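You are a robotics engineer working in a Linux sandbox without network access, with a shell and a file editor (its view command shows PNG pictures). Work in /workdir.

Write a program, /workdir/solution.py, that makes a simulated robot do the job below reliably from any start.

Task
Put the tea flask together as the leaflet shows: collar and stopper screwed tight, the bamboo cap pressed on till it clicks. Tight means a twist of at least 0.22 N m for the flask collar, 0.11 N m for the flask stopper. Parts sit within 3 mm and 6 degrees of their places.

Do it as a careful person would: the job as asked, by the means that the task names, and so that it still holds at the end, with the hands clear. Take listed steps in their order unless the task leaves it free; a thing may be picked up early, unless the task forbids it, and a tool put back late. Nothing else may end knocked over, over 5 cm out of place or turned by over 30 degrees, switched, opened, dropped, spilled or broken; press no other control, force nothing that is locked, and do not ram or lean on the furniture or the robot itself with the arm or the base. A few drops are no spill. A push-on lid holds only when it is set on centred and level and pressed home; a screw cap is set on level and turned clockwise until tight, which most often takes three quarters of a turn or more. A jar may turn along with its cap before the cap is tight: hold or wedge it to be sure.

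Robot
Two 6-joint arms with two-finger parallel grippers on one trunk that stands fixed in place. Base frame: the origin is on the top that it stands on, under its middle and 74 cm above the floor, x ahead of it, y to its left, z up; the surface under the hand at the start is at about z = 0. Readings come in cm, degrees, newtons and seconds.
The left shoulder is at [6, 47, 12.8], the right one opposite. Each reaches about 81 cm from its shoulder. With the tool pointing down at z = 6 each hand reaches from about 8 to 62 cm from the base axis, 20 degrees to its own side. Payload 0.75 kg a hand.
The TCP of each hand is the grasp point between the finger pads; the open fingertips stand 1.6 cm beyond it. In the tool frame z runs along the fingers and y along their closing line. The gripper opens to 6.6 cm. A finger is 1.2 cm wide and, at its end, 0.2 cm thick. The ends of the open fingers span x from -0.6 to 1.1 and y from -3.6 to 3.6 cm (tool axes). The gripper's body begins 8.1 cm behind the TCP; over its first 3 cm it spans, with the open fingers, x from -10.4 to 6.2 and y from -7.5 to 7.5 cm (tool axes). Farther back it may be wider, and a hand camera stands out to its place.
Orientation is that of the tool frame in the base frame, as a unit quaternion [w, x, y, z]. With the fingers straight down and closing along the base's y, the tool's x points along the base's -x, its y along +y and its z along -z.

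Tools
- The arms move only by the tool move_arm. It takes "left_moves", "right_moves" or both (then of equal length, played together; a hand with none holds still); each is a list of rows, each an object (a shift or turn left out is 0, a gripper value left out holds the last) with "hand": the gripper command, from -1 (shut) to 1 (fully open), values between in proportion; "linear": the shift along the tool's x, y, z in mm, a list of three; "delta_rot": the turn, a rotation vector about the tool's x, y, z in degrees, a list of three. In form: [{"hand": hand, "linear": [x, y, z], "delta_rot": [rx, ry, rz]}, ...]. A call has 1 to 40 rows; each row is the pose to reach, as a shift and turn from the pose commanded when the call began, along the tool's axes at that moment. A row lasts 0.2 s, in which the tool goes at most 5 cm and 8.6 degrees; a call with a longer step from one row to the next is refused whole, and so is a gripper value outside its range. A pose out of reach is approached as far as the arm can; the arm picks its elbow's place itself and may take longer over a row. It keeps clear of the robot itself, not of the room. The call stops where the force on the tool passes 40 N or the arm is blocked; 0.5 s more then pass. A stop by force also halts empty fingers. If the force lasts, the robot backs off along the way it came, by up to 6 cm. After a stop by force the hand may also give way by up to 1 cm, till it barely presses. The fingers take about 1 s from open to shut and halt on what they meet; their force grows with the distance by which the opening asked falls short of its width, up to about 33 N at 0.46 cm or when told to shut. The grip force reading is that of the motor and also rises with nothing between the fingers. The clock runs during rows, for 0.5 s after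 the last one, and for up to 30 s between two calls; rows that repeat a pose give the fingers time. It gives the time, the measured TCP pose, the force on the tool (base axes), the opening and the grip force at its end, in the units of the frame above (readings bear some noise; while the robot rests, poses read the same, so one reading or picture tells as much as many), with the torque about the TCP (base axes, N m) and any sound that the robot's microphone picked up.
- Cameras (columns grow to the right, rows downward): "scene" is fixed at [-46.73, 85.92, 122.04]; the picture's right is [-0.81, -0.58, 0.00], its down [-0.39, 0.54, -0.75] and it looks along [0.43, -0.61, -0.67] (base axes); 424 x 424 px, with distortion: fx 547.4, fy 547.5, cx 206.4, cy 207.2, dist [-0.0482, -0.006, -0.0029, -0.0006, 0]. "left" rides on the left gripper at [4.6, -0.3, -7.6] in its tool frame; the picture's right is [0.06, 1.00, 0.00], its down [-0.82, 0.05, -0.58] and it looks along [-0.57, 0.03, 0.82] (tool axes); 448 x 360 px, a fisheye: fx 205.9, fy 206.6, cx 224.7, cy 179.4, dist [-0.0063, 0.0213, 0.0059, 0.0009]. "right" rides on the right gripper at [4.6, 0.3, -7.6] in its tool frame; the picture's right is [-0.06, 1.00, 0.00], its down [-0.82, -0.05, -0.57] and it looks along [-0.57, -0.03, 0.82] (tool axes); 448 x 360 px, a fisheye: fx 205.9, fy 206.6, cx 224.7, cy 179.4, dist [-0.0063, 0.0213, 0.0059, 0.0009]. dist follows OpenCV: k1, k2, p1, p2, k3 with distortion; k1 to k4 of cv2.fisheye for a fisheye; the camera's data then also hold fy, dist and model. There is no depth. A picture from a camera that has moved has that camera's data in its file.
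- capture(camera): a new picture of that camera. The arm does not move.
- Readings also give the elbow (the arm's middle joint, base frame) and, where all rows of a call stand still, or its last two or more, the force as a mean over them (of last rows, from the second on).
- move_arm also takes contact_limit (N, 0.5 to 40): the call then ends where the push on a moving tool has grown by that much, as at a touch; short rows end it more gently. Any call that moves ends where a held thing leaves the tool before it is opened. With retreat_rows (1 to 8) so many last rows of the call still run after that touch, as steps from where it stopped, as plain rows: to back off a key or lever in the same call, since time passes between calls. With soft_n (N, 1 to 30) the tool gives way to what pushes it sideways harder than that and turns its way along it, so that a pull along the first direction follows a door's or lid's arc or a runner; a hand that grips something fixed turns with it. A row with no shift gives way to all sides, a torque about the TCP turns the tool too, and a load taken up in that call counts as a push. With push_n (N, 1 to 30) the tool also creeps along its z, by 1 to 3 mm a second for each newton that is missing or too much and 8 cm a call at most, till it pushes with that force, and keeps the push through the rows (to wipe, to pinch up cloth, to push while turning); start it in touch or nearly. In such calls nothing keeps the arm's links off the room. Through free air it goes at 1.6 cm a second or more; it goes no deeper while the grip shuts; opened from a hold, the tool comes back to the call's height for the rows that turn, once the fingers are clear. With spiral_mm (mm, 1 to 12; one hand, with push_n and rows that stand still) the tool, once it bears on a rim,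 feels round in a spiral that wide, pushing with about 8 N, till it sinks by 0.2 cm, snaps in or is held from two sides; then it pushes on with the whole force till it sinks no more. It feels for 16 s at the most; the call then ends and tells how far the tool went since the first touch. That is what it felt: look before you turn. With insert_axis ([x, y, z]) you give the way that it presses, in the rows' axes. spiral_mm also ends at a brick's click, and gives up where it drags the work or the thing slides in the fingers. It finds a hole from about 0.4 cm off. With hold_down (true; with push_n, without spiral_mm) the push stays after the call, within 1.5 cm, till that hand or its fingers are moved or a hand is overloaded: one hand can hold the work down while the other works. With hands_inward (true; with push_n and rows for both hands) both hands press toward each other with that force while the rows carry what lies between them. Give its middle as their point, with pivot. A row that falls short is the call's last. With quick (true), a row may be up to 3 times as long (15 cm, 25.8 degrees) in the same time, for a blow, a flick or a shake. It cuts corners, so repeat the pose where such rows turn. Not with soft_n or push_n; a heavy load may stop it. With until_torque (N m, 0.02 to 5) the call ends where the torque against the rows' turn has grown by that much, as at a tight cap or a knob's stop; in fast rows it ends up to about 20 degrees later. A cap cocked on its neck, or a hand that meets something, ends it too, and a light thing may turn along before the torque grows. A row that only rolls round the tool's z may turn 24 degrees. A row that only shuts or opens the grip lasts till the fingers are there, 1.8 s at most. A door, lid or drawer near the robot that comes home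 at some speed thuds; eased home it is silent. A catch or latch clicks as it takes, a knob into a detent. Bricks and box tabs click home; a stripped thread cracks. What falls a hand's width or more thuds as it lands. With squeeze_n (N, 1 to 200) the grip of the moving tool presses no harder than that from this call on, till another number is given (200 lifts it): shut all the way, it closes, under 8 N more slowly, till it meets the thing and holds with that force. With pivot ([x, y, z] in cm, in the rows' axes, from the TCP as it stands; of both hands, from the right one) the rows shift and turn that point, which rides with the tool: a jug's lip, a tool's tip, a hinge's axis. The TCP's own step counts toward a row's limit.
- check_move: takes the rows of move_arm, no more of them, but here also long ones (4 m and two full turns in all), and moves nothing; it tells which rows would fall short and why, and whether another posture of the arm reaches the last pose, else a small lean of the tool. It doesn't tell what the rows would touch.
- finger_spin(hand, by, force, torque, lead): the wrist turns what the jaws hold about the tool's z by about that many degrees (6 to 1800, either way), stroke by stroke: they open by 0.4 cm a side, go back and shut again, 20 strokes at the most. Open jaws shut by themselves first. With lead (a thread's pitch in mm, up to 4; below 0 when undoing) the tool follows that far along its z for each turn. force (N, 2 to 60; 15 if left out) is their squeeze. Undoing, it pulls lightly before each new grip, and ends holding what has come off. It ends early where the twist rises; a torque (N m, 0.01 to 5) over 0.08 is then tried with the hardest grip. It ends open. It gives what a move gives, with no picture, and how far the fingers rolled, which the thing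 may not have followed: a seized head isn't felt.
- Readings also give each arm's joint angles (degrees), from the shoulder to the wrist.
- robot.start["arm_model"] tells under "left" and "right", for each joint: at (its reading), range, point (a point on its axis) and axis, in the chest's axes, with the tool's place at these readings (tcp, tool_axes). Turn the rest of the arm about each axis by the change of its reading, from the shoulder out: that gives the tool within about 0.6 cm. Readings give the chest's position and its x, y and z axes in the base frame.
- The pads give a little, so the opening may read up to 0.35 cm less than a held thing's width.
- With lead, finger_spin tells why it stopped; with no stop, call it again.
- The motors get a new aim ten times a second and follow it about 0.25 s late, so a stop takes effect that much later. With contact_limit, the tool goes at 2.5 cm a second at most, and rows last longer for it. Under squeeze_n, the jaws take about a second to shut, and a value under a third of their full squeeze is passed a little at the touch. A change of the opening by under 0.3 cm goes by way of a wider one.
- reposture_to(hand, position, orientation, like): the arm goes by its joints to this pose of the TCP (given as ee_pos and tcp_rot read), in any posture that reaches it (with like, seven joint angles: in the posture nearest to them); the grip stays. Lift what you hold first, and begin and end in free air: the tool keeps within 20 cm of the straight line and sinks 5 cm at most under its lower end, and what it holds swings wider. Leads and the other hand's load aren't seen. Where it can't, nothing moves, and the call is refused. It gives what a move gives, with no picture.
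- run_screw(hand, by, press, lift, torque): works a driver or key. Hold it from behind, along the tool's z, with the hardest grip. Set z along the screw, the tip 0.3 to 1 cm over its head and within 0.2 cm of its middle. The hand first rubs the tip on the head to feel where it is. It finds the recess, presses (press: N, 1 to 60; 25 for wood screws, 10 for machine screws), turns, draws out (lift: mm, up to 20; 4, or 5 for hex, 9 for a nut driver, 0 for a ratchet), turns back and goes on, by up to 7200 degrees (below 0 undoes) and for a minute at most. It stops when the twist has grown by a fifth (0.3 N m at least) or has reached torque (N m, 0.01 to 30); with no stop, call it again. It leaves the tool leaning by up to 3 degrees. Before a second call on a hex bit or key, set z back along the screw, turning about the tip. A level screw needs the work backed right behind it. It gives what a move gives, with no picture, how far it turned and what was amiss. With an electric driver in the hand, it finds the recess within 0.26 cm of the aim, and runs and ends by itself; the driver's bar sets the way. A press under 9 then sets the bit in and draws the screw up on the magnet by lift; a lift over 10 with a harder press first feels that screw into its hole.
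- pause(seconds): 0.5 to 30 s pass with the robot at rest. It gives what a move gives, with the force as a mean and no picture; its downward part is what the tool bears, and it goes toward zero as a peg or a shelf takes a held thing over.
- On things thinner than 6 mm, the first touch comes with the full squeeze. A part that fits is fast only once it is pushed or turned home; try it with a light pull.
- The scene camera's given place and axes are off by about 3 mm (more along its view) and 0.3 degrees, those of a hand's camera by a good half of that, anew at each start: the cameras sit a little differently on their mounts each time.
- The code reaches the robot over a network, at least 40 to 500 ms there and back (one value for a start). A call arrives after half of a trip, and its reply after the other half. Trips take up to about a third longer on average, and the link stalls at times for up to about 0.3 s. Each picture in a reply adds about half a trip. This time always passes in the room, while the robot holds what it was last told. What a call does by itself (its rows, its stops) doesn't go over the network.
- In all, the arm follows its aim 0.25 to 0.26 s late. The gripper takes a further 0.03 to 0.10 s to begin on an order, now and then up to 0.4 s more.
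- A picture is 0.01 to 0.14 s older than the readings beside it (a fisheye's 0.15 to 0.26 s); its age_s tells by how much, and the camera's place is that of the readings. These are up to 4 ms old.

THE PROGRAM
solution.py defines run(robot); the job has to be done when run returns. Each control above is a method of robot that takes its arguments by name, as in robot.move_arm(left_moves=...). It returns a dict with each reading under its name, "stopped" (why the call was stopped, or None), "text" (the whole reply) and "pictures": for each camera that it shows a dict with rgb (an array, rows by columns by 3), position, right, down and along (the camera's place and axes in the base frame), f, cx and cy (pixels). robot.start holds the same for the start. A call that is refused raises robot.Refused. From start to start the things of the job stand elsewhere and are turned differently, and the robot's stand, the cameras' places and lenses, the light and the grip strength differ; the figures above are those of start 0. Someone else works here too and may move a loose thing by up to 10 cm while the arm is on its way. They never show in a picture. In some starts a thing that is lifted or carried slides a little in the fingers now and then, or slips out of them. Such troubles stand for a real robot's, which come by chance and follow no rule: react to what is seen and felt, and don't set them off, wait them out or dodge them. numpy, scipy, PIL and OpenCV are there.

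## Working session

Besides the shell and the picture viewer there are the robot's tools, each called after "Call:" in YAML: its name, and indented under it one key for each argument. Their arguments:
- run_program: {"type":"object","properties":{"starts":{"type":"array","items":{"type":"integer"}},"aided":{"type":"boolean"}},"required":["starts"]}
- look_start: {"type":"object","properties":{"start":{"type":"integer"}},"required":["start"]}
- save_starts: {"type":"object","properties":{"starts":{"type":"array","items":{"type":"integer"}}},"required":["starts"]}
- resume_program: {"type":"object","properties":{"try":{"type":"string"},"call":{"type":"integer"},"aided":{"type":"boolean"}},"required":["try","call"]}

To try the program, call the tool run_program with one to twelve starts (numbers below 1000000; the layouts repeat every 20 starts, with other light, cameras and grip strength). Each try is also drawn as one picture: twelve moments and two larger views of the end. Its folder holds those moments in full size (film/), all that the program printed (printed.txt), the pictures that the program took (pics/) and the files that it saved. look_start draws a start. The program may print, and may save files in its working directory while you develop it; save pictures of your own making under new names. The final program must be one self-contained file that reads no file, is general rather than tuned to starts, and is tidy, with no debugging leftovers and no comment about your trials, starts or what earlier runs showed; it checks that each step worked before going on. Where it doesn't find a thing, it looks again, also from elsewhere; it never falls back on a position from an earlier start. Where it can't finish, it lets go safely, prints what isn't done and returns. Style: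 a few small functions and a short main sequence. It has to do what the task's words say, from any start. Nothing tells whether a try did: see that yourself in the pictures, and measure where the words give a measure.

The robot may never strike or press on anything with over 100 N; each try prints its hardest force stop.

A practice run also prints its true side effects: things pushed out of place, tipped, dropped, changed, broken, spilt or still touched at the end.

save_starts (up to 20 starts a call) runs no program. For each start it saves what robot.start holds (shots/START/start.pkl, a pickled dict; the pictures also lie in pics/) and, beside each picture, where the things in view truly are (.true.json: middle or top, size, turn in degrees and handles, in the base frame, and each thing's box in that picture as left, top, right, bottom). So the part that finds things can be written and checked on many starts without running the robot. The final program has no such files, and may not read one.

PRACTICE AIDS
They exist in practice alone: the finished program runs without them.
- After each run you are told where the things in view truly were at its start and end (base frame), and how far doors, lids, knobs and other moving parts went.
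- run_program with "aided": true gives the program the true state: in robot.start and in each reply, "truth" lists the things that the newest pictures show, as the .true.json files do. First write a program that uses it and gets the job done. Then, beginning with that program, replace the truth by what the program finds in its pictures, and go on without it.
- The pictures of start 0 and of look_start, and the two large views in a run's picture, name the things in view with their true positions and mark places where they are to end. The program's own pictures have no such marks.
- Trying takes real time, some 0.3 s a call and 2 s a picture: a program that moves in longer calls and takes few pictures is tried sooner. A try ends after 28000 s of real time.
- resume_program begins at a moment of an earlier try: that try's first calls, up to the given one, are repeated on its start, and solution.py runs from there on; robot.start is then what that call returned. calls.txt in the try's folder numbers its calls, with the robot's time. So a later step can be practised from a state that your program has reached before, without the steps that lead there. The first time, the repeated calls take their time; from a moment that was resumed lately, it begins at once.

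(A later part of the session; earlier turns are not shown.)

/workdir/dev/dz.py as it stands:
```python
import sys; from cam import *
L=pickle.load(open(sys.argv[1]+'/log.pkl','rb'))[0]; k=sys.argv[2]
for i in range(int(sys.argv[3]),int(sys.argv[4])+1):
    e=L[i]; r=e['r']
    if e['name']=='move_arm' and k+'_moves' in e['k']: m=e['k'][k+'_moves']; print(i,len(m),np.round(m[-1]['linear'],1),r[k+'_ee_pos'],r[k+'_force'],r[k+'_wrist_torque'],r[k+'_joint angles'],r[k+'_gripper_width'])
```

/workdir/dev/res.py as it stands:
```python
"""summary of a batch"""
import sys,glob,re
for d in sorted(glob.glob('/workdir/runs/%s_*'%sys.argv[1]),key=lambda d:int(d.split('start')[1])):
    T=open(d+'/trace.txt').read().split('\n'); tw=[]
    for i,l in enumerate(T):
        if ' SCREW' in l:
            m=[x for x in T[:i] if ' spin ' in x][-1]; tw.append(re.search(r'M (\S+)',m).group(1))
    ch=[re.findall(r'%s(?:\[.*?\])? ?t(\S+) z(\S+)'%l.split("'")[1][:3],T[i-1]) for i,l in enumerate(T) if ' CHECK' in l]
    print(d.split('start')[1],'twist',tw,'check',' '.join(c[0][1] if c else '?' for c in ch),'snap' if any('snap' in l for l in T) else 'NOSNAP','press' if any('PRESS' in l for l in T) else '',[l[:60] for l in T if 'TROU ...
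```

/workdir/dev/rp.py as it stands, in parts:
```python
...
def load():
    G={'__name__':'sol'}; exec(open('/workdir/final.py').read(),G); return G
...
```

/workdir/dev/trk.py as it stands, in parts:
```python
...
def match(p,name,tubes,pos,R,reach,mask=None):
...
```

Call:
run_program:
  starts: [100,101,102,103,104,105,106,107,108,109,110,111]

```text
start 100: the program ran to its end; ended at 681 s after 439 calls; force stops 0; side effects: none; picture: runs/020_start100/film.png
truly, at the start (base frame, cm): glass flask middle [21.0, 9.6, 6.0], turned 135.0 degrees; grip sleeve middle [17.0, -2.8, 2.8], turned 36.0 degrees; leaf basket middle [27.7, -7.0, 2.7], turned 118.0 degrees; flask collar middle [38.7, 8.4, 1.5], turned -30.0 degrees; flask stopper middle [32.6, -18.0, 1.2], turned 54.0 degrees; bamboo flask cap middle [14.5, -17.3, 1.7], turned -179.0 degrees; tea flask leaflet middle [48.2, -22.8, 13.3], turned -94.0 degrees; dark wedge middle [31.1, 26.0, 1.9], turned -100.0 degrees; long mould wall middle [40.0, 30.5, 3.6], turned -93.0 degrees; press block middle [23.0, 32.0, 3.1], turned -96.0 degrees; short mould wall middle [32.0, 35.0, 1.8], turned -10.0 degrees; iron mould bed middle [31.0, 51.0, 1.9], turned -90.0 degrees
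truly, at the end (base frame, cm): glass flask middle [23.9, 1.7, 6.0], turned 133.0 degrees; grip sleeve middle [23.9, 1.6, 3.8], turned -138.0 degrees; leaf basket middle [23.8, 1.7, 9.5], turned -152.0 degrees; flask collar middle [23.9, 1.7, 12.2], turned 68.0 degrees; flask stopper middle [23.9, 1.7, 13.9], turned -87.0 degrees; bamboo flask cap middle [23.9, 1.7, 14.2], turned -175.0 degrees; press block middle [23.0, 32.0, 3.1], turned -96.0 degrees; dark wedge middle [31.1, 26.0, 1.9], turned -100.0 degrees; short mould wall middle [32.0, 35.0, 1.8], turned -10.0 degrees; long mould wall middle [40.0, 30.5, 3.6], turned -93.0 degrees; tea flask leaflet middle [48.2, -22.8, 13.3], turned -94.0 degrees; iron mould bed middle [31.0, 51.0, 1.9], turned -90.0 degrees
Mounting the collar: the collar was moved
Mounting the cap: the cap left the fingers
real 659

start 101: the program ran to its end; ended at 651 s after 386 calls; force stops 0; side effects: none; picture: runs/020_start101/film.png
truly, at the start (base frame, cm): glass flask middle [19.3, -14.1, 6.0], turned -177.0 degrees; grip sleeve middle [24.1, -4.1, 2.8], turned 118.0 degrees; leaf basket middle [31.7, -27.6, 2.7], turned 70.0 degrees; flask collar middle [13.1, 16.9, 1.5], turned -177.0 degrees; flask stopper middle [15.5, -6.0, 1.2], turned 22.0 degrees; bamboo flask cap middle [33.3, 13.0, 1.7], turned 157.0 degrees; long mould wall middle [40.0, 50.5, 3.6], turned -93.0 degrees; dark wedge middle [31.2, 46.0, 1.9], turned -100.0 degrees; short mould wall middle [32.0, 55.0, 1.8], turned -10.0 degrees; press block middle [23.0, 52.0, 3.1], turned -96.0 degrees; iron mould bed middle [31.0, 71.0, 1.9], turned -90.0 degrees; brick mould leaflet middle [59.4, 71.0, 13.3], turned -90.0 degrees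; steel lock bar middle [42.5, 73.0, 0.5], turned -2.0 degrees; tea flask leaflet middle [55.8, -8.2, 13.3], turned -93.0 degrees
truly, at the end (base frame, cm): glass flask middle [19.7, 3.2, 6.0], turned -169.0 degrees; grip sleeve middle [19.8, 3.2, 3.8], turned -157.0 degrees; flask collar middle [19.7, 3.2, 12.2], turned 177.0 degrees; bamboo flask cap middle [19.7, 3.2, 14.3], turned 137.0 degrees; dark wedge middle [31.2, 46.0, 1.9], turned -100.0 degrees; press block middle [23.0, 52.0, 3.1], turned -96.0 degrees; short mould wall middle [32.0, 55.0, 1.8], turned -10.0 degrees; long mould wall middle [40.0, 50.5, 3.6], turned -93.0 degrees
Mounting the collar: the collar is not where it was
real 615

start 102: the program ran to its end; ended at 579 s after 399 calls; force stops 0; side effects: none; picture: runs/020_start102/film.png
truly, at the start (base frame, cm): glass flask middle [23.8, 8.4, 6.0], turned 57.0 degrees; grip sleeve middle [7.0, 15.4, 2.8], turned 31.0 degrees; leaf basket middle [35.6, -3.9, 2.7], turned -149.0 degrees; flask collar middle [40.0, 22.9, 1.5], turned -157.0 degrees; flask stopper middle [23.1, -17.1, 1.2], turned -137.0 degrees; bamboo flask cap middle [26.2, -4.1, 1.7], turned 166.0 degrees; tea flask leaflet middle [56.0, -6.2, 13.3], turned -94.0 degrees; dark wedge middle [31.2, 46.0, 1.9], turned -100.0 degrees; long mould wall middle [40.0, 50.5, 3.6], turned -93.0 degrees
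truly, at the end (base frame, cm): glass flask middle [18.4, 2.5, 6.0], turned 48.0 degrees; grip sleeve middle [18.4, 2.4, 3.8], turned 93.0 degrees; leaf basket middle [18.3, 2.5, 9.5], turned -134.0 degrees; flask collar middle [18.4, 2.5, 12.2], turned 155.0 degrees; bamboo flask cap middle [18.4, 2.5, 14.2], turned 42.0 degrees; short mould wall middle [32.0, 55.0, 1.8], turned -10.0 degrees; long mould wall middle [40.0, 50.5, 3.6], turned -93.0 degrees
real 581

start 103: the program ran to its end; ended at 653 s after 389 calls; force stops 0; side effects: none; picture: runs/020_start103/film.png
truly, at the start (base frame, cm): glass flask middle [28.4, -5.4, 6.0], turned 42.0 degrees; grip sleeve middle [36.8, 26.7, 2.8], turned -46.0 degrees; leaf basket middle [29.2, -26.5, 2.7], turned -71.0 degrees; flask collar middle [20.6, 11.2, 1.5], turned -91.0 degrees; flask stopper middle [38.0, -3.6, 1.2], turned 161.0 degrees; bamboo flask cap middle [24.0, 20.7, 1.7], turned -14.0 degrees; tea flask leaflet middle [52.1, -6.8, 13.3], turned -89.0 degrees
truly, at the end (base frame, cm): glass flask middle [26.3, -0.2, 6.0], turned 46.0 degrees; grip sleeve middle [26.4, -0.2, 3.8], turned -80.0 degrees; leaf basket middle [26.3, -0.2, 9.5], turned -56.0 degrees; flask collar middle [26.3, -0.2, 12.2], turned -98.0 degrees; bamboo flask cap middle [26.3, -0.2, 14.2], turned -26.0 degrees; dark wedge middle [31.2, 46.0, 1.9], turned -100.0 degrees; press block middle [23.0, 52.0, 3.1], turned -96.0 degrees; short mould wall middle [32.0, 55.0, 1.8], turned -10.0 degrees; long mould wall middle [40.0, 50.5, 3.6], turned -93.0 degrees
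real 657

start 104: the program ran to its end; ended at 580 s after 383 calls; force stops 0; side effects: none; picture: runs/020_start104/film.png
truly, at the start (base frame, cm): glass flask middle [16.7, 16.6, 6.0], turned -119.0 degrees; grip sleeve middle [22.7, 6.9, 2.8], turned -92.0 degrees; leaf basket middle [31.6, -6.9, 2.7], turned 133.0 degrees; flask collar middle [41.5, 26.2, 1.5], turned 175.0 degrees; flask stopper middle [31.6, 4.9, 1.2], turned -98.0 degrees; bamboo flask cap middle [21.0, -8.9, 1.7], turned -104.0 degrees; tea flask leaflet middle [53.0, -13.7, 13.3], turned -72.0 degrees; dark wedge middle [31.1, 46.0, 1.9], turned -100.0 degrees; long mould wall middle [40.0, 50.5, 3.6], turned -93.0 degrees; press block middle [23.0, 52.0, 3.1], turned -96.0 degrees; short mould wall middle [32.0, 55.0, 1.8], turned -10.0 degrees
truly, at the end (base frame, cm): glass flask middle [16.9, -1.8, 6.0], turned -126.0 degrees; grip sleeve middle [16.8, -1.8, 3.8], turned -21.0 degrees; leaf basket middle [16.8, -1.7, 9.5], turned 159.0 degrees; flask collar middle [16.9, -1.8, 12.2], turned 123.0 degrees; flask stopper middle [16.9, -1.8, 13.9], turned -170.0 degrees; bamboo flask cap middle [16.9, -1.8, 14.2], turned -33.0 degrees; dark wedge middle [31.1, 46.0, 1.9], turned -100.0 degrees; press block middle [23.0, 52.0, 3.1], turned -96.0 degrees; short mould wall middle [32.0, 55.0, 1.8], turned -10.0 degrees; long mould wall middle [40.0, 50.5, 3.6], turned -93.0 degrees
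Mounting the collar: the collar was moved
real 557

start 105: the program ran to its end; ended at 711 s after 462 calls; force stops 0; side effects: none; picture: runs/020_start105/film.png
truly, at the start (base frame, cm): glass flask middle [11.3, -10.9, 6.0], turned 118.0 degrees; grip sleeve middle [4.0, 13.5, 2.8], turned 136.0 degrees; leaf basket middle [16.6, 22.5, 2.7], turned 48.0 degrees; flask collar middle [22.1, 16.1, 1.5], turned -125.0 degrees; flask stopper middle [31.4, 17.9, 1.2], turned 148.0 degrees; bamboo flask cap middle [14.3, 9.8, 1.7], turned 173.0 degrees; tea flask leaflet middle [42.5, -3.1, 13.3], turned -126.0 degrees; dark wedge middle [54.5, 45.8, 1.9], turned -145.0 degrees; long mould wall middle [64.0, 42.8, 3.6], turned -138.0 degrees; press block middle [53.0, 55.9, 3.1], turned -141.0 degrees
truly, at the end (base frame, cm): glass flask middle [17.9, -3.0, 6.0], turned 109.0 degrees; grip sleeve middle [18.0, -3.1, 3.8], turned -172.0 degrees; leaf basket middle [17.9, -3.0, 9.5], turned 33.0 degrees; flask collar middle [17.9, -3.0, 12.2], turned -117.0 degrees; bamboo flask cap middle [17.9, -3.0, 14.2], turned 175.0 degrees; tea flask leaflet middle [42.5, -3.1, 13.3], turned -126.0 degrees
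Mounting the sleeve: the sleeve was moved
Mounting the collar: the collar is stuck 0.6 cm above its seat
real 696

start 106: the program ran to its end; ended at 684 s after 398 calls; force stops 0; side effects: none; picture: runs/020_start106/film.png
truly, at the start (base frame, cm): glass flask middle [22.8, -16.7, 6.0], turned 66.0 degrees; grip sleeve middle [14.0, 15.1, 2.8], turned 157.0 degrees; leaf basket middle [19.3, -3.0, 2.7], turned -27.0 degrees; flask collar middle [31.6, 15.4, 1.5], turned -92.0 degrees; flask stopper middle [34.3, -6.9, 1.2], turned -105.0 degrees; bamboo flask cap middle [26.7, 5.6, 1.7], turned -131.0 degrees; long mould wall middle [35.0, 55.5, 3.6], turned -93.0 degrees; dark wedge middle [26.2, 51.0, 1.9], turned -100.0 degrees; short mould wall middle [27.0, 60.0, 1.8], turned -10.0 degrees; press block middle [18.0, 57.0, 3.1], turned -96.0 degrees; iron mould bed middle [26.0, 76.0, 1.9], turned -90.0 degrees; brick mould leaflet middle [54.4, 76.0, 13.3], turned -90.0 degrees; steel lock bar middle [37.5, 78.0, 0.5], turned -2.0 degrees
truly, at the end (base frame, cm): glass flask middle [17.5, 1.1, 6.0], turned 95.0 degrees; grip sleeve middle [17.5, 1.1, 3.8], turned 77.0 degrees; leaf basket middle [17.4, 1.1, 9.5], turned 49.0 degrees; flask collar middle [17.5, 1.1, 12.2], turned -127.0 degrees; bamboo flask cap middle [17.5, 1.1, 14.2], turned -33.0 degrees; dark wedge middle [26.2, 51.0, 1.9], turned -100.0 degrees; press block middle [18.0, 57.0, 3.1], turned -96.0 degrees; long mould wall middle [35.0, 55.5, 3.6], turned -93.0 degrees; short mould wall middle [27.0, 60.0, 1.8], turned -10.0 degrees
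real 645

start 107: the program ran to its end; ended at 566 s after 362 calls; force stops 0; side effects: none; picture: runs/020_start107/film.png
truly, at the start (base frame, cm): glass flask middle [19.1, -29.6, 6.0], turned 26.0 degrees; grip sleeve middle [23.3, 19.8, 2.8], turned -64.0 degrees; leaf basket middle [33.0, -18.4, 2.7], turned 16.0 degrees; flask collar middle [37.7, 26.2, 1.5], turned -121.0 degrees; flask stopper middle [32.2, -8.9, 1.2], turned 18.0 degrees; bamboo flask cap middle [30.6, 8.9, 1.7], turned -143.0 degrees; dark wedge middle [31.1, 46.0, 1.9], turned -100.0 degrees; long mould wall middle [40.0, 50.5, 3.6], turned -93.0 degrees; press block middle [23.0, 52.0, 3.1], turned -96.0 degrees; short mould wall middle [32.0, 55.0, 1.8], turned -10.0 degrees; iron mould bed middle [31.0, 71.0, 1.9], turned -90.0 degrees; steel lock bar middle [42.5, 73.0, 0.5], turned -2.0 degrees; brick mould leaflet middle [59.3, 71.0, 13.3], turned -90.0 degrees
truly, at the end (base frame, cm): glass flask middle [18.9, -2.6, 6.0], turned 46.0 degrees; grip sleeve middle [18.9, -2.6, 3.8], turned -83.0 degrees; leaf basket middle [18.9, -2.6, 9.5], turned 42.0 degrees; flask collar middle [18.9, -2.6, 12.2], turned -172.0 degrees; bamboo flask cap middle [18.9, -2.6, 14.2], turned -161.0 degrees; dark wedge middle [31.1, 46.0, 1.9], turned -100.0 degrees; press block middle [23.0, 52.0, 3.1], turned -96.0 degrees; short mould wall middle [32.0, 55.0, 1.8], turned -10.0 degrees; long mould wall middle [40.0, 50.5, 3.6], turned -93.0 degrees
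real 584

start 108: the program ran to its end; ended at 598 s after 399 calls; force stops 0; side effects: none; picture: runs/020_start108/film.png
truly, at the start (base frame, cm): glass flask middle [22.1, -7.1, 6.0], turned -67.0 degrees; grip sleeve middle [24.5, 24.6, 2.8], turned 29.0 degrees; leaf basket middle [25.5, 9.7, 2.7], turned 160.0 degrees; flask collar middle [39.0, 4.7, 1.5], turned 80.0 degrees; flask stopper middle [27.6, -20.1, 1.2], turned -104.0 degrees; bamboo flask cap middle [36.5, -8.1, 1.7], turned -62.0 degrees; tea flask leaflet middle [55.1, 10.5, 13.3], turned -88.0 degrees
truly, at the end (base frame, cm): glass flask middle [18.1, -2.8, 6.0], turned -61.0 degrees; grip sleeve middle [18.0, -2.8, 3.8], turned 4.0 degrees; leaf basket middle [18.1, -2.8, 9.5], turned 148.0 degrees; flask collar middle [18.1, -2.8, 12.2], turned -51.0 degrees; bamboo flask cap middle [18.1, -2.8, 14.2], turned -39.0 degrees; dark wedge middle [31.2, 51.0, 1.9], turned -100.0 degrees
Mounting the collar: the collar was moved
real 578

start 109: the program ran to its end; ended at 671 s after 418 calls; force stops 0; side effects: none; picture: runs/020_start109/film.png
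truly, at the start (base frame, cm): glass flask middle [7.8, -14.6, 6.0], turned 47.0 degrees; grip sleeve middle [20.5, -9.6, 2.8], turned -49.0 degrees; leaf basket middle [34.1, -6.6, 2.7], turned 1.0 degrees; flask collar middle [18.1, 12.4, 1.5], turned 82.0 degrees; flask stopper middle [19.6, 1.5, 1.2], turned 58.0 degrees; bamboo flask cap middle [32.8, 13.5, 1.7], turned -1.0 degrees; dark wedge middle [31.2, 46.0, 1.9], turned -100.0 degrees; long mould wall middle [40.0, 50.5, 3.6], turned -93.0 degrees; press block middle [23.0, 52.0, 3.1], turned -96.0 degrees; short mould wall middle [32.0, 55.0, 1.8], turned -10.0 degrees; iron mould bed middle [31.0, 71.0, 1.9], turned -90.0 degrees; steel lock bar middle [42.5, 73.0, 0.5], turned -2.0 degrees; brick mould leaflet middle [59.4, 71.0, 13.3], turned -90.0 degrees
truly, at the end (base frame, cm): glass flask middle [28.2, 0.8, 6.0], turned 27.0 degrees; grip sleeve middle [28.3, 0.8, 3.8], turned -106.0 degrees; leaf basket middle [28.2, 0.8, 9.5], turned 73.0 degrees; flask collar middle [28.2, 0.8, 12.2], turned 95.0 degrees; bamboo flask cap middle [28.2, 0.8, 14.2], turned -9.0 degrees; dark wedge middle [31.2, 46.0, 1.9], turned -100.0 degrees; press block middle [23.0, 52.0, 3.1], turned -96.0 degrees; short mould wall middle [32.0, 55.0, 1.8], turned -10.0 degrees; long mould wall middle [40.0, 50.5, 3.6], turned -93.0 degrees
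Mounting the collar: the collar was moved
real 681

start 110: the program ran to its end; ended at 641 s after 392 calls; force stops 0; side effects: none; picture: runs/020_start110/film.png
truly, at the start (base frame, cm): glass flask middle [29.3, 0.5, 6.0], turned 32.0 degrees; grip sleeve middle [17.1, 8.2, 2.8], turned 139.0 degrees; leaf basket middle [20.3, -16.7, 2.7], turned -45.0 degrees; flask collar middle [16.3, -2.7, 1.5], turned -100.0 degrees; flask stopper middle [38.3, -11.1, 1.2], turned -83.0 degrees; bamboo flask cap middle [29.2, -14.4, 1.7], turned -27.0 degrees; tea flask leaflet middle [53.9, -5.9, 13.3], turned -91.0 degrees
truly, at the end (base frame, cm): glass flask middle [26.6, -0.1, 6.0], turned 30.0 degrees; grip sleeve middle [26.7, 0.0, 3.8], turned 146.0 degrees; leaf basket middle [26.5, -0.1, 9.5], turned -44.0 degrees; flask collar middle [26.6, -0.1, 12.2], turned -117.0 degrees; bamboo flask cap middle [26.6, -0.1, 14.2], turned -14.0 degrees; dark wedge middle [31.2, 46.0, 1.9], turned -100.0 degrees; press block middle [23.0, 52.0, 3.1], turned -96.0 degrees; short mould wall middle [32.0, 55.0, 1.8], turned -10.0 degrees; long mould wall middle [40.0, 50.5, 3.6], turned -93.0 degrees
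Mounting the stopper: the stopper was moved
real 628

start 111: the program ran to its end; ended at 652 s after 378 calls; force stops 0; side effects: none; picture: runs/020_start111/film.png
truly, at the start (base frame, cm): glass flask middle [20.4, -4.3, 6.0], turned 59.0 degrees; grip sleeve middle [23.9, 20.6, 2.8], turned -117.0 degrees; leaf basket middle [39.6, -17.7, 2.7], turned 109.0 degrees; flask collar middle [20.9, 9.9, 1.5], turned -141.0 degrees; flask stopper middle [24.1, -16.7, 1.2], turned -6.0 degrees; bamboo flask cap middle [30.2, 9.7, 1.7], turned -90.0 degrees; long mould wall middle [40.0, 50.5, 3.6], turned -93.0 degrees; dark wedge middle [31.1, 46.0, 1.9], turned -100.0 degrees; short mould wall middle [32.0, 55.0, 1.8], turned -10.0 degrees; press block middle [23.0, 52.0, 3.1], turned -96.0 degrees; brick mould leaflet middle [59.3, 71.0, 13.3], turned -90.0 degrees; iron mould bed middle [31.0, 71.0, 1.9], turned -90.0 degrees; steel lock bar middle [42.5, 73.0, 0.5], turned -2.0 degrees; tea flask leaflet middle [56.8, -3.3, 13.3], turned -96.0 degrees
truly, at the end (base frame, cm): glass flask middle [19.0, -3.1, 6.0], turned 62.0 degrees; grip sleeve middle [19.1, -3.1, 3.8], turned -135.0 degrees; leaf basket middle [19.0, -3.1, 9.5], turned 142.0 degrees; flask collar middle [19.0, -3.1, 12.2], turned -110.0 degrees; bamboo flask cap middle [19.0, -3.1, 14.2], turned -107.0 degrees; dark wedge middle [31.1, 46.0, 1.9], turned -100.0 degrees; press block middle [23.0, 52.0, 3.1], turned -96.0 degrees; short mould wall middle [32.0, 55.0, 1.8], turned -10.0 degrees; long mould wall middle [40.0, 50.5, 3.6], turned -93.0 degrees
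real 628
```

```bash
cd /workdir/dev; python res.py 020; grep -h inhand ../runs/020*/trace.txt | awk '$4>0.0' | head -30; grep -n -B14 -A6 "stuck" ../runs/020_start105/trace.txt | cut -c1-190;  grep -B12 -A5 "left the fingers" ../runs/020_start100/trace.txt | cut -c1-190
```

```text
100 twist ['0.43', '0.40'] check 1.20 7.07 10.69 12.75 12.35 snap  ['130 TROUBLE in pick the collar was moved', '383 TROUBLE in set_on the cap left the fingers']
101 twist ['0.46', '0.27'] check 1.16 6.90 10.75 12.69 12.49 snap  ['128 TROUBLE in pick the collar is not where it was']
102 twist ['0.49', '0.27'] check 1.10 6.98 10.59 12.66 12.31 snap press []
103 twist ['0.40', '0.38'] check 1.14 7.08 10.81 12.71 12.33 snap  []
104 twist ['0.41', '0.27'] check 1.11 6.97 10.69 12.69 12.32 snap  ['130 TROUBLE in pick the collar was moved']
105 twist ['0.47', '0.27'] check 1.16 7.00 10.75 12.76 12.36 snap  ['49 TROUBLE in pick the sleeve was moved', '184 TROUBLE in set_on the collar is stuck 0.6 cm above its s']
106 twist ['0.49', '0.40'] check 1.11 7.00 10.74 12.68 12.36 snap  []
107 twist ['0.47', '0.46'] check 1.12 6.95 10.61 12.65 12.27 snap press []
108 twist ['0.57', '0.34'] check 1.20 6.99 10.77 12.76 12.41 snap  ['129 TROUBLE in pick the collar was moved']
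109 twist ['0.53', '0.48'] check 1.26 6.98 10.72 12.73 12.36 snap  ['148 TROUBLE in pick the collar was moved']
110 twist ['0.45', '0.29'] check 1.17 7.07 10.76 12.82 12.36 snap  ['253 TROUBLE in pick the stopper was moved']
111 twist ['0.45', '0.41'] check 1.18 6.90 10.62 12.66 12.27 snap  []
164   inhand ['collar'] 0.93 [-0.1   0.31 -0.4 ]
268   inhand ['stopper'] 0.93 [-0.17 -0.2  -0.64]
267   inhand ['stopper'] 0.96 [-0.13 -0.28 -0.44]
279   inhand ['stopper'] 0.93 [-0.19 -0.16 -0.41]
264   inhand ['stopper'] 0.96 [-0.21 -0.18 -0.54]
276   inhand ['stopper'] 0.95 [-0.21 -0.18 -0.44]
271   inhand ['stopper'] 0.96 [ 0.09  0.12 -0.46]
441   inhand ['cap'] 0.98 [-0.01  0.01 -1.2 ]
276   inhand ['stopper'] 0.97 [-0.19 -0.25 -0.49]
275   inhand ['stopper'] 0.96 [-0.12 -0.26 -0.46]
316   inhand ['stopper'] 0.98 [-0.02  0.21 -0.61]
258   inhand ['stopper'] 0.95 [-0.16 -0.21 -0.67]
357   inhand ['cap'] 0.98 [ 0.09 -0.02 -0.55]
97-168   side ['sleeve'] 0.57 [ 0.07 -0.68  0.15]
98-169       learn [-0.03  0.31  0.55  1.23  0.02 -0.03]
99-170   settle r 2 [15.83 -8.51  8.95] miss [ 0.05  0.04 -0.02  0.17 -0.27  0.08] lag [-0.03  0.31  0.55]
100-171   side ['sleeve'] 0.64 [-0.   -0.75  0.15]
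101-172       learn [ 0.31 -0.04  0.04 -0.   -0.    0.  ]
102-173       learn [-0.07  0.08  0.02 -0.   -0.    0.  ]
103-175   grip r 5.04 [18.38 -3.69  8.88]
104-175 HOLD [] 11 calls t=296
105-176   see l [35, 96, 38] sle t0.6 z1.17 bas t0.3 z7.00 col t1.4 z13.13
106-177       learn [-0.4  -0.01  0.79 -0.96  0.46  0.1 ]
107-178       learn [ 0.4  -0.05  0.84 -0.66 -0.33  0.1 ]
108-179   settle l 3 [18.49 -3.01 15.39] miss [ 0.07 -0.03  0.12 -0.09 -0.26 -0.17] lag [ 0.03 -0.01  1.63]
109-180   see l [16, 38] sle t0.6 z1.18 col t0.6 z12.81
110-184   lower l 4 [18.51 -3.   12.36] miss [ 0.04  0.08 -2.09  1.    0.31 -0.14] F [1.7, -10.8, 13.1]
111:184 TROUBLE in set_on the collar is stuck 0.6 cm above its seat
112-185   route [[18.3, -2.7, 16.2], [22.1, 1.7, 16.2], [26.0, 6.0, 16.2]]
113-187       learn [-0.96  0.02  0.21 -0.46 -0.08 -1.04]
114-188       learn [ 0.95 -0.13  0.16 -0.22  0.01  0.76]
115-189   settle l 3 [25.96  6.02  3.96] miss [ 0.02 -0.07 -0.26  0.28 -0.07  0.57] lag [-0.01 -0.1   0.38]
116-193   lower l 4 [25.96  6.02  0.46] miss [-0.04  0.07 -1.89  0.19  0.17 -0.23] F [1.2, -3.0, 14.8]
117-194 SET_DOWN [] 9 calls t=326
368 MOUNT ['stopper'] 106 calls t=563
368 station cap [23.94  1.65] 1.7
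370   see r [69] cap[ 14.3 -17.1]
372       learn [ 0.16 -0.39 -0.85 -0.76  0.43 -0.59]
373       learn [-0.2   0.42 -0.16 -0.09  0.09  0.31]
374   settle r 3 [ 14.34 -17.14   5.79] miss [ 0.03 -0.02  0.08 -0.19  0.05  0.31] lag [-0.    0.04 -0.06]
375   see r [66] cap[ 14.3 -17.1]
381   lower r 6 [ 14.27 -17.14   2.5 ] miss [ 0.04 -0.09  0.05 -0.28  0.1  -0.06] F [1.0, 2.1, 4.9]
382   grip r 5.33 [ 14.22 -17.07   2.42]
382 PICK ['cap'] 14 calls t=582
382   route [[14.2, -17.1, 10.4], [20.3, -11.7, 10.4], [26.4, -6.3, 10.4]]
383 !! {'stopped': 'stopped in row 7 (right hand): the held thing left the tool; the commanded pose is now the measured one'}
383 TROUBLE in set_on the cap left the fingers
387 LET_GO [] 4 calls t=592
401   see l [53, 35, 19, 66] sle t1.0 z1.20 col t1.0 z10.75 sto t0.3 z12.72 cap[ 19.3 -19.7]
401   see l [55, 48, 33, 64] sle t1.0 z1.20 col t0.9 z10.75 sto t0.3 z12.71 cap[ 19.2 -19.7]
401   see l [34, 26, 41] sle t1.1 z1.20 col t0.9 z10.75 cap[ 19.2 -19.7]
401   see r [53, 50, 34, 65] sle t1.0 z1.21 col t0.9 z10.76 sto t0.4 z12.72 cap[ 19.2 -19.8]
```

View /workdir/runs/020_start105/film.png

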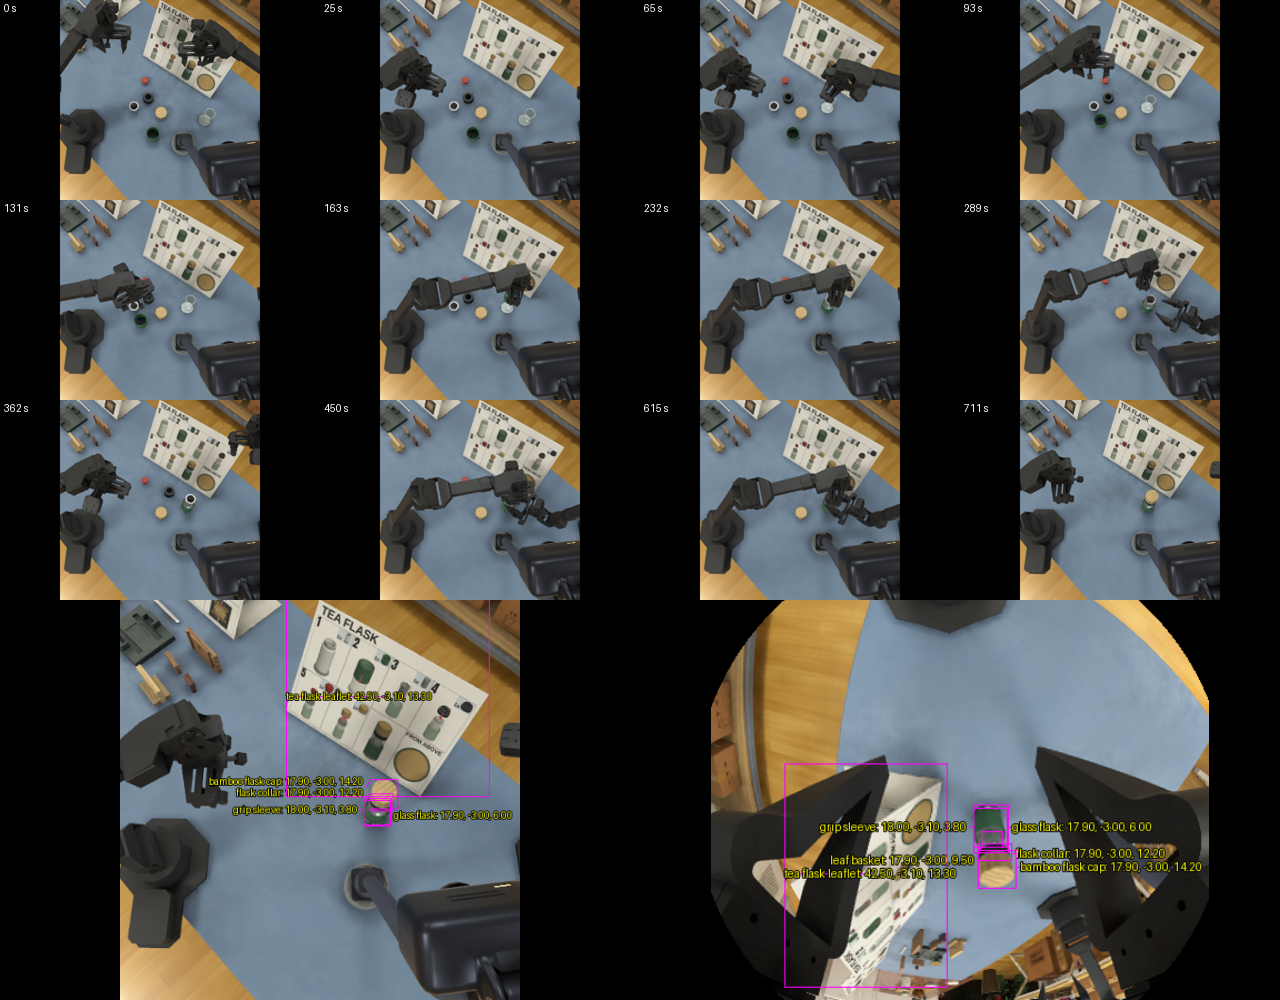

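```bash
cd /workdir/dev; python - <<'E'
import pickle,glob,re,numpy as np
for d in sorted(glob.glob('../runs/020_*')):
    L=pickle.load(open(d+'/log.pkl','rb'))[0]
    for l in open(d+'/trace.txt'):
        m=re.match(r"(\d+) SCREW \['(\w+)'\] (\d+)",l)
        if m:
            i,n=int(m[1]),int(m[3]); tw=[]; tot=0
            for j in range(i-n+1,i+1):
                k=L[j]['k']; s='left' if 'left_moves' in k else 'right'; r=L[j]['r']
                a=k[s+'_moves'][-1]['delta_rot'][2]
                if 2.5<a<20 and r[s+'_gripper_width']<6: tw.append(r[s+'_wrist_torque'][2]); tot+=a
            print(d[-3:],m[2][:3],'%.0f'%tot,'free %.2f'%np.median(tw[:15]),'max free %.2f'%max(tw[:-10]),' '.join('%.2f'%x for x in tw[-8:]))
E
awk '$1>=153 && $1<=168' ../runs/020_start105/trace.txt | cut -c1-190; python dz.py ../runs/020_start105 left 179 185 | cut -c1-120
```

```text
100 col 731 free 0.05 max free 0.09 0.05 0.05 0.08 0.06 0.08 0.03 0.32 0.43
100 sto 546 free 0.04 max free 0.07 0.07 0.15 0.18 0.22 0.25 0.25 0.23 0.40
101 col 731 free 0.04 max free 0.10 0.06 0.09 0.07 0.06 0.11 0.09 0.34 0.46
101 sto 537 free 0.03 max free 0.07 0.03 0.05 0.04 0.11 0.15 0.18 0.24 0.27
102 col 734 free 0.04 max free 0.08 0.06 0.03 0.06 0.06 0.05 0.24 0.41 0.49
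102 sto 560 free 0.03 max free 0.08 0.06 0.11 0.18 0.18 0.23 0.26 0.24 0.27
103 col 731 free 0.04 max free 0.09 0.03 0.09 0.04 0.04 0.08 0.08 0.31 0.40
103 sto 560 free 0.03 max free 0.09 0.02 0.08 0.19 0.16 0.20 0.21 0.22 0.38
104 col 731 free 0.05 max free 0.10 0.07 0.03 0.07 0.05 0.09 0.07 0.29 0.41
104 sto 498 free 0.02 max free 0.06 0.01 0.03 -0.01 0.06 0.16 0.26 0.26 0.27
105 col 734 free 0.06 max free 0.12 0.05 0.09 0.06 0.04 0.05 0.21 0.37 0.47
105 sto 540 free 0.02 max free 0.08 0.01 0.04 0.03 0.10 0.20 0.21 0.23 0.27
106 col 731 free 0.02 max free 0.10 0.01 0.04 0.03 0.04 0.06 0.01 0.35 0.49
106 sto 546 free 0.05 max free 0.09 0.11 0.14 0.18 0.20 0.25 0.23 0.24 0.40
107 col 731 free 0.05 max free 0.09 0.09 0.07 0.06 0.04 0.04 0.05 0.32 0.47
107 sto 546 free 0.03 max free 0.07 0.03 0.16 0.14 0.17 0.24 0.23 0.20 0.46
108 col 734 free 0.04 max free 0.10 0.07 0.04 0.07 0.07 0.09 0.26 0.41 0.57
108 sto 543 free 0.04 max free 0.07 0.04 0.08 0.15 0.16 0.22 0.23 0.24 0.34
109 col 734 free 0.04 max free 0.10 0.09 0.05 0.02 0.05 0.04 0.24 0.39 0.53
109 sto 557 free 0.02 max free 0.07 0.04 0.10 0.15 0.19 0.26 0.26 0.25 0.48
110 col 731 free 0.06 max free 0.11 0.10 0.04 0.06 0.08 0.09 0.10 0.32 0.45
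110 sto 364 free 0.03 max free 0.07 0.02 0.05 0.05 0.05 -0.01 0.05 0.28 0.29
111 col 731 free 0.04 max free 0.10 0.08 0.08 0.02 0.05 0.04 0.09 0.32 0.45
111 sto 546 free 0.02 max free 0.09 0.07 0.11 0.17 0.21 0.19 0.24 0.22 0.41
153   settle l 4 [22.25 16.12  5.4 ] miss [-0.04 -0.08  0.1   0.19  0.08 -0.14] lag [ 0.03  0.05 -0.  ]
154   see l [62] col[22.3 16.1]
159   lower l 5 [22.27 16.13  2.3 ] miss [ 0.04  0.01 -0.05 -0.08 -0.01  0.05] F [0.8, -2.0, 4.5]
160   grip l 5.34 [22.21 16.16  2.31]
160 PICK ['collar'] 14 calls t=272
160   route [[22.2, 16.2, 10.4], [24.0, 8.5, 10.4], [25.7, 0.8, 10.4]]
164   see l [55, 96, 42, 39] sle t0.6 z1.17 bas t0.3 z7.01 sto[31.5 18.3] col t2.2 z12.51
167   settle r 1 [15.06 -9.16  8.8 ] miss [ 0.31  0.33  0.44  1.13  0.1  -0.14] lag [0. 0. 0.]
168   side ['sleeve'] 0.57 [ 0.07 -0.68  0.15]
179 9 [ 0.2 -4.5 -8.4] [17.08, -4.43, 15.04] [3.9, -18.9, 3.8] [0.21, 0.11, -0.04] [79.1, 33.8, 0.0, 55.1, -3.2, 88.2, 1
181 2 [-0.5 -0.5  6. ] [17.09, -4.49, 14.63] [2.9, -18.7, 2.5] [0.21, 0.15, 0.03] [79.1, 33.8, 0.0, 56.0, -3.2, 87.2, 16
182 2 [-1.1 -0.2  6. ] [17.07, -4.38, 14.33] [4.1, -17.9, 5.7] [0.33, 0.11, 0.05] [79.0, 33.3, 0.0, 57.4, -3.2, 86.0, 16
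183 2 [-0.  -0.6  6.1] [17.09, -4.42, 14.32] [1.3, -6.8, 5.8] [0.14, 0.09, 0.02] [79.1, 33.0, 0.0, 58.0, -3.2, 85.3, 163
184 2 [-0.4 -0.3  6. ] [17.13, -4.51, 14.25] [1.7, -10.8, 13.1] [0.42, 0.07, 0.04] [79.1, 32.9, 0.0, 58.2, -3.4, 84.9, 1
185 3 [  1.8   3.  -27. ] [16.97, -4.11, 16.01] [-3.0, 15.5, -6.0] [-0.23, -0.07, -0.02] [79.2, 33.1, 0.0, 54.5, -3.5, 8
```

```bash
cd /workdir/dev; grep -n "SET_ON \['stopper" ../runs/020_start110/trace.txt; awk '/PICK \[.stopper/{f=1} f{print} /CHECK \[.stopper/{if(f)exit}' ../runs/020_start110/trace.txt | cut -c1-170; python - <<'E'
import pickle,re
for d,in [('../runs/020_start110',),('../runs/020_start104',),('../runs/020_start100',)]:
    L=pickle.load(open(d+'/log.pkl','rb'))[0]
    for l in open(d+'/trace.txt'):
        m=re.match(r"(\d+) SCREW \['stopper'\] (\d+)",l)
        if m:
            i,n=int(m[1]),int(m[2]); o=[]
            for j in range(i-n+1,i+1):
                k=L[j]['k']; s='left' if 'left_moves' in k else 'right'; r=L[j]['r']
                a=k[s+'_moves'][-1]['delta_rot'][2]
                if r[s+'_gripper_width']<6:o.append('%.0f:%.2f/%.2f/%.0f'%(a,r[s+'_wrist_torque'][2],r[s+'_ee_pos'][2],r[s+'_force'][2]))
            print(d,' '.join(o))
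E
```

```text
167:311 SET_ON ['stopper'] 28 calls t=521
283 PICK ['stopper'] 13 calls t=472
283   route [[40.2, -5.2, 10.7], [35.7, -11.6, 10.7], [28.4, -8.4, 10.7]]
287   see r [53, 62, 34, 31] sle t0.5 z1.22 col t0.3 z10.73 cap[ 29.1 -14.7] sto t1.0 z16.59
290   settle l 1 [23.72  6.07  8.8 ] miss [-0.   -0.46  0.6  -1.27 -0.59 -0.37] lag [0. 0. 0.]
291   side ['sleeve'] 0.92 [ 0.15 -0.38 -0.15]
292       learn [ 0.27 -0.29  0.64 -0.94 -0.46  0.01]
293       learn [-0.17 -0.01 -0.02  0.01 -0.21  0.22]
294   settle l 3 [24.47  4.32  8.65] miss [-0.01  0.07 -0.01 -0.19 -0.09 -0.45] lag [ 0.1  -0.3   0.63]
295   side ['sleeve'] 0.85 [ 0.15 -0.45 -0.15]
296       learn [ 0.05  0.04 -0.03  0.   -0.   -0.  ]
297       learn [ 0.16  0.04  0.05 -0.   -0.   -0.  ]
299   grip l 4.8 [26.82 -0.77  8.58]
299 HOLD [] 12 calls t=502
300   see r [44, 50, 31] sle t0.5 z1.22 col t0.3 z10.73 sto t0.5 z17.19
301       learn [ 0.04 -0.39 -0.6  -0.28  0.67  0.13]
302       learn [-0.25  0.09  0.59  0.56 -0.26 -0.48]
303       learn [ 0.05 -0.08  0.38  0.37 -0.18  0.31]
304   settle r 4 [26.33 -0.45 17.46] miss [-0.07  0.07  0.15  0.14 -0.19 -0.21] lag [-0.   -0.15  1.8 ]
305   see r [20, 34, 30] sle t0.5 z1.22 col t0.4 z10.73 sto t1.1 z14.55
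310   lower r 5 [26.41 -0.44 14.35] miss [ 0.04  0.06 -1.47 -0.6   0.37  0.15] F [5.7, 9.2, 12.8]
311 SET_ON ['stopper'] 28 calls t=521
313       learn [-0.13  0.11 -0.83 -0.89  0.48  0.01]
314       learn [ 0.15 -0.01 -0.13 -0.15 -0.06 -0.27]
315   settle r 3 [26.42 -0.37 16.1 ] miss [ 0.02 -0.02 -0.17 -0.06 -0.01  0.37] lag [ 0.02 -0.05  0.84]
316   grip r 3.16 [26.51 -0.41 16.15]
337   settle r 1 [26.42 -0.37 15.86] miss [ 0.    0.05  0.1   0.45 -0.03  0.33] lag [ 0.02 -0.05  0.84]
338   grip r 3.21 [26.49 -0.45 15.36]
341   spin 19 roll 124 lag 2.0 M 0.28 z 15.33 Fz 7 w 3.21
342   spin 3 roll 120 lag 1.8 M 0.29 z 15.33 Fz -1 w 3.21
344 SCREW ['stopper'] 33 calls t=562
349   see r [54, 47, 45, 60] sle t0.5 z1.23 col t0.5 z10.73 sto t0.3 z12.82 cap[ 29.1 -14.7]
349 CHECK ['stopper'] 2 calls t=570
../runs/020_start110 -0:0.00/16.17/1 -0:0.02/16.16/13 19:0.07/16.14/13 19:0.04/16.12/8 19:0.04/16.09/9 19:0.05/16.07/10 19:0.03/16.06/2 19:0.01/16.04/6 19:-0.03/16.03/6 19:0.02/16.02/10 19:0.03/16.00/6 19:0.03/15.99/2 19:0.00/15.96/4 19:0.04/15.95/4 19:0.02/15.93/6 19:0.05/15.91/9 19:0.05/15.90/12 19:0.05/15.88/12 19:-0.01/15.87/5 0:-0.04/15.37/-0 0:-0.01/15.36/9 19:0.05/15.35/4 19:0.28/15.34/7 3:0.29/15.34/-1 -2:-0.09/15.33/4
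../runs/020_start104 -0:-0.02/16.17/1 -0:-0.04/16.16/17 19:0.05/16.15/17 19:0.03/16.16/9 19:0.06/16.14/15 19:0.04/16.12/16 19:0.00/16.10/12 19:0.01/16.09/13 19:0.03/16.07/7 19:0.00/16.06/12 19:0.02/16.04/7 19:0.04/16.02/8 19:0.03/16.01/7 19:0.02/16.00/7 19:0.00/15.97/12 19:-0.02/15.92/11 19:0.00/15.91/11 19:0.04/15.89/7 19:0.01/15.90/11 0:0.00/15.49/5 0:-0.03/15.49/14 19:0.05/15.47/7 19:-0.01/15.46/10 19:0.01/15.45/6 19:0.05/15.43/6 19:0.01/15.42/6 19:0.01/15.39/4 19:0.03/15.37/8 19:-0.01/15.36/8 7:0.06/15.35/7 7:0.16/15.34/6 3:0.26/15.34/3 3:0.26/15.34/2 3:0.27/15.33/2 -2:-0.06/15.33/8
../runs/020_start100 -0:0.02/16.35/0 -0:-0.01/16.34/14 19:0.04/16.33/10 19:0.02/16.32/10 19:0.02/16.30/2 19:0.01/16.28/2 19:0.03/16.27/10 19:0.04/16.25/9 19:0.06/16.23/2 19:0.05/16.23/4 19:0.05/16.22/7 19:0.01/16.20/6 19:0.05/16.18/6 19:0.04/16.17/5 19:0.03/16.15/4 19:0.07/16.14/7 19:0.01/16.12/2 19:0.05/16.10/5 19:0.05/16.08/8 -0:0.00/15.86/7 -0:-0.01/15.85/12 19:0.01/15.84/12 19:0.05/15.82/7 19:0.06/15.80/12 19:0.03/15.80/2 19:0.01/15.78/1 19:0.02/15.76/-1 19:0.02/15.75/-0 19:0.04/15.72/2 7:0.02/15.72/2 7:0.05/15.71/2 7:0.06/15.70/0 7:0.07/15.69/0 7:0.04/15.68/3 7:0.07/15.68/0 7:0.15/15.67/0 7:0.18/15.67/0 3:0.22/15.69/1 3:0.25/15.68/1 3:0.25/15.68/0 3:0.23/15.68/-0 3:0.40/15.68/1 -2:0.10/15.68/-0
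```

```bash
cd /workdir; cat > solution.py <<'E'
def run(robot):
    for cam in ('left','right'):
        r=robot.capture(camera=cam)
        for t in r.get('truth') or []:
            if 'flask' in t['name'] and 'leaflet' not in t['name']: print(cam,{k:v for k,v in t.items() if k not in('box',)})
E
sed -n 345,352p runs/020_start110/calls.txt | cut -c1-120
```

```text
345 563.8 s move_arm
346 564.9 s move_arm
347 568.6 s move_arm
348 570.5 s move_arm
349 570.7 s capture
350 572.2 s move_arm
351 574.9 s move_arm
352 578.5 s reposture_to
```

Call:
resume_program:
  try: "020_start110"
  call: 349
  aided: true

```text
start 110: the program ran to its end; ended at 572 s after 2 calls; force stops 0; side effects: none; picture: runs/021_start110/film.png
truly, at the start (base frame, cm): glass flask middle [29.3, 0.5, 6.0], turned 32.0 degrees; grip sleeve middle [17.1, 8.2, 2.8], turned 139.0 degrees; leaf basket middle [20.3, -16.7, 2.7], turned -45.0 degrees; flask collar middle [16.3, -2.7, 1.5], turned -100.0 degrees; flask stopper middle [38.3, -11.1, 1.2], turned -83.0 degrees; bamboo flask cap middle [29.2, -14.4, 1.7], turned -27.0 degrees; tea flask leaflet middle [53.9, -5.9, 13.3], turned -91.0 degrees
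truly, at the end (base frame, cm): glass flask middle [26.6, -0.1, 6.0], turned 30.0 degrees; grip sleeve middle [26.7, 0.0, 3.8], turned 146.0 degrees; leaf basket middle [26.5, -0.1, 9.5], turned -44.0 degrees; flask collar middle [26.6, -0.1, 12.2], turned -117.0 degrees; flask stopper middle [26.6, -0.1, 14.0], turned -62.0 degrees; bamboo flask cap middle [29.2, -14.4, 1.7], turned -27.0 degrees; tea flask leaflet middle [53.9, -5.9, 13.3], turned -91.0 degrees; dark wedge middle [31.2, 46.0, 1.9], turned -100.0 degrees
left {'name': 'glass flask', 'centre': [26.6, -0.1, 6.0], 'size': [5.9, 5.9, 12.0], 'yaw': 30.0, 'tilt': 0, 'foot_top_z': [0.0, 12.0]}
left {'name': 'flask collar', 'centre': [26.6, -0.1, 12.2], 'size': [5.5, 5.5, 2.9], 'yaw': -117.0, 'tilt': 0, 'foot_top_z': [10.8, 13.7]}
left {'name': 'flask stopper', 'centre': [26.6, -0.1, 14.0], 'size': [3.4, 3.4, 2.4], 'yaw': -62.0, 'tilt': 0, 'foot_top_z': [12.8, 15.2]}
left {'name': 'bamboo flask cap', 'centre': [29.2, -14.4, 1.7], 'size': [5.5, 5.5, 3.4], 'yaw': -27.0, 'tilt': 0, 'foot_top_z': [0.0, 3.4]}
right {'name': 'glass flask', 'centre': [26.6, -0.1, 6.0], 'size': [5.9, 5.9, 12.0], 'yaw': 30.0, 'tilt': 0, 'foot_top_z': [0.0, 12.0]}
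right {'name': 'flask collar', 'centre': [26.6, -0.1, 12.2], 'size': [5.5, 5.5, 2.9], 'yaw': -117.0, 'tilt': 0, 'foot_top_z': [10.8, 13.7]}
right {'name': 'flask stopper', 'centre': [26.6, -0.1, 14.0], 'size': [3.4, 3.4, 2.4], 'yaw': -62.0, 'tilt': 0, 'foot_top_z': [12.8, 15.2]}
right {'name': 'bamboo flask cap', 'centre': [29.2, -14.4, 1.7], 'size': [5.5, 5.5, 3.4], 'yaw': -27.0, 'tilt': 0, 'foot_top_z': [0.0, 3.4]}
```

```bash
cd /workdir; cat > solution.py <<'E'
import numpy as np
def run(robot):
    S='right'
    def mv(lin=(0,0,0),rz=0,n=1,**k):
        return robot.move_arm(**{S+'_moves':[dict(k,linear=[x*(i+1)/n for x in lin],delta_rot=[0,0,rz*(i+1)/n]) for i in range(n)]})
    def tr(r,tag):
        T={t['name'].split()[-1]:t for t in robot.capture(camera=S).get('truth') or []}
        print(tag,'M %.2f z %.2f Fz %.0f w %.2f j6 %.1f'%(r[S+'_wrist_torque'][2],r[S+'_ee_pos'][2],r[S+'_force'][2],r[S+'_gripper_width'],r[S+'_joint angles'][6]),[(n[:3],T[n]['yaw']) for n in ('flask','collar','stopper') if n in T],T.get('stopper',{}).get('foot_top_z'))
    r=mv((0,0,-25),n=3); tr(r,'up')
    r=mv((0,0,10),n=2); tr(r,'down')
    r=mv(hand=-1); tr(r,'grip')
    for i in range(8): r=mv(rz=19); tr(r,19)
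    for i in range(5): r=mv(rz=7); tr(r,7)
    for i in range(16): r=mv(rz=3); tr(r,3)
E
```

```text
(no output)
```

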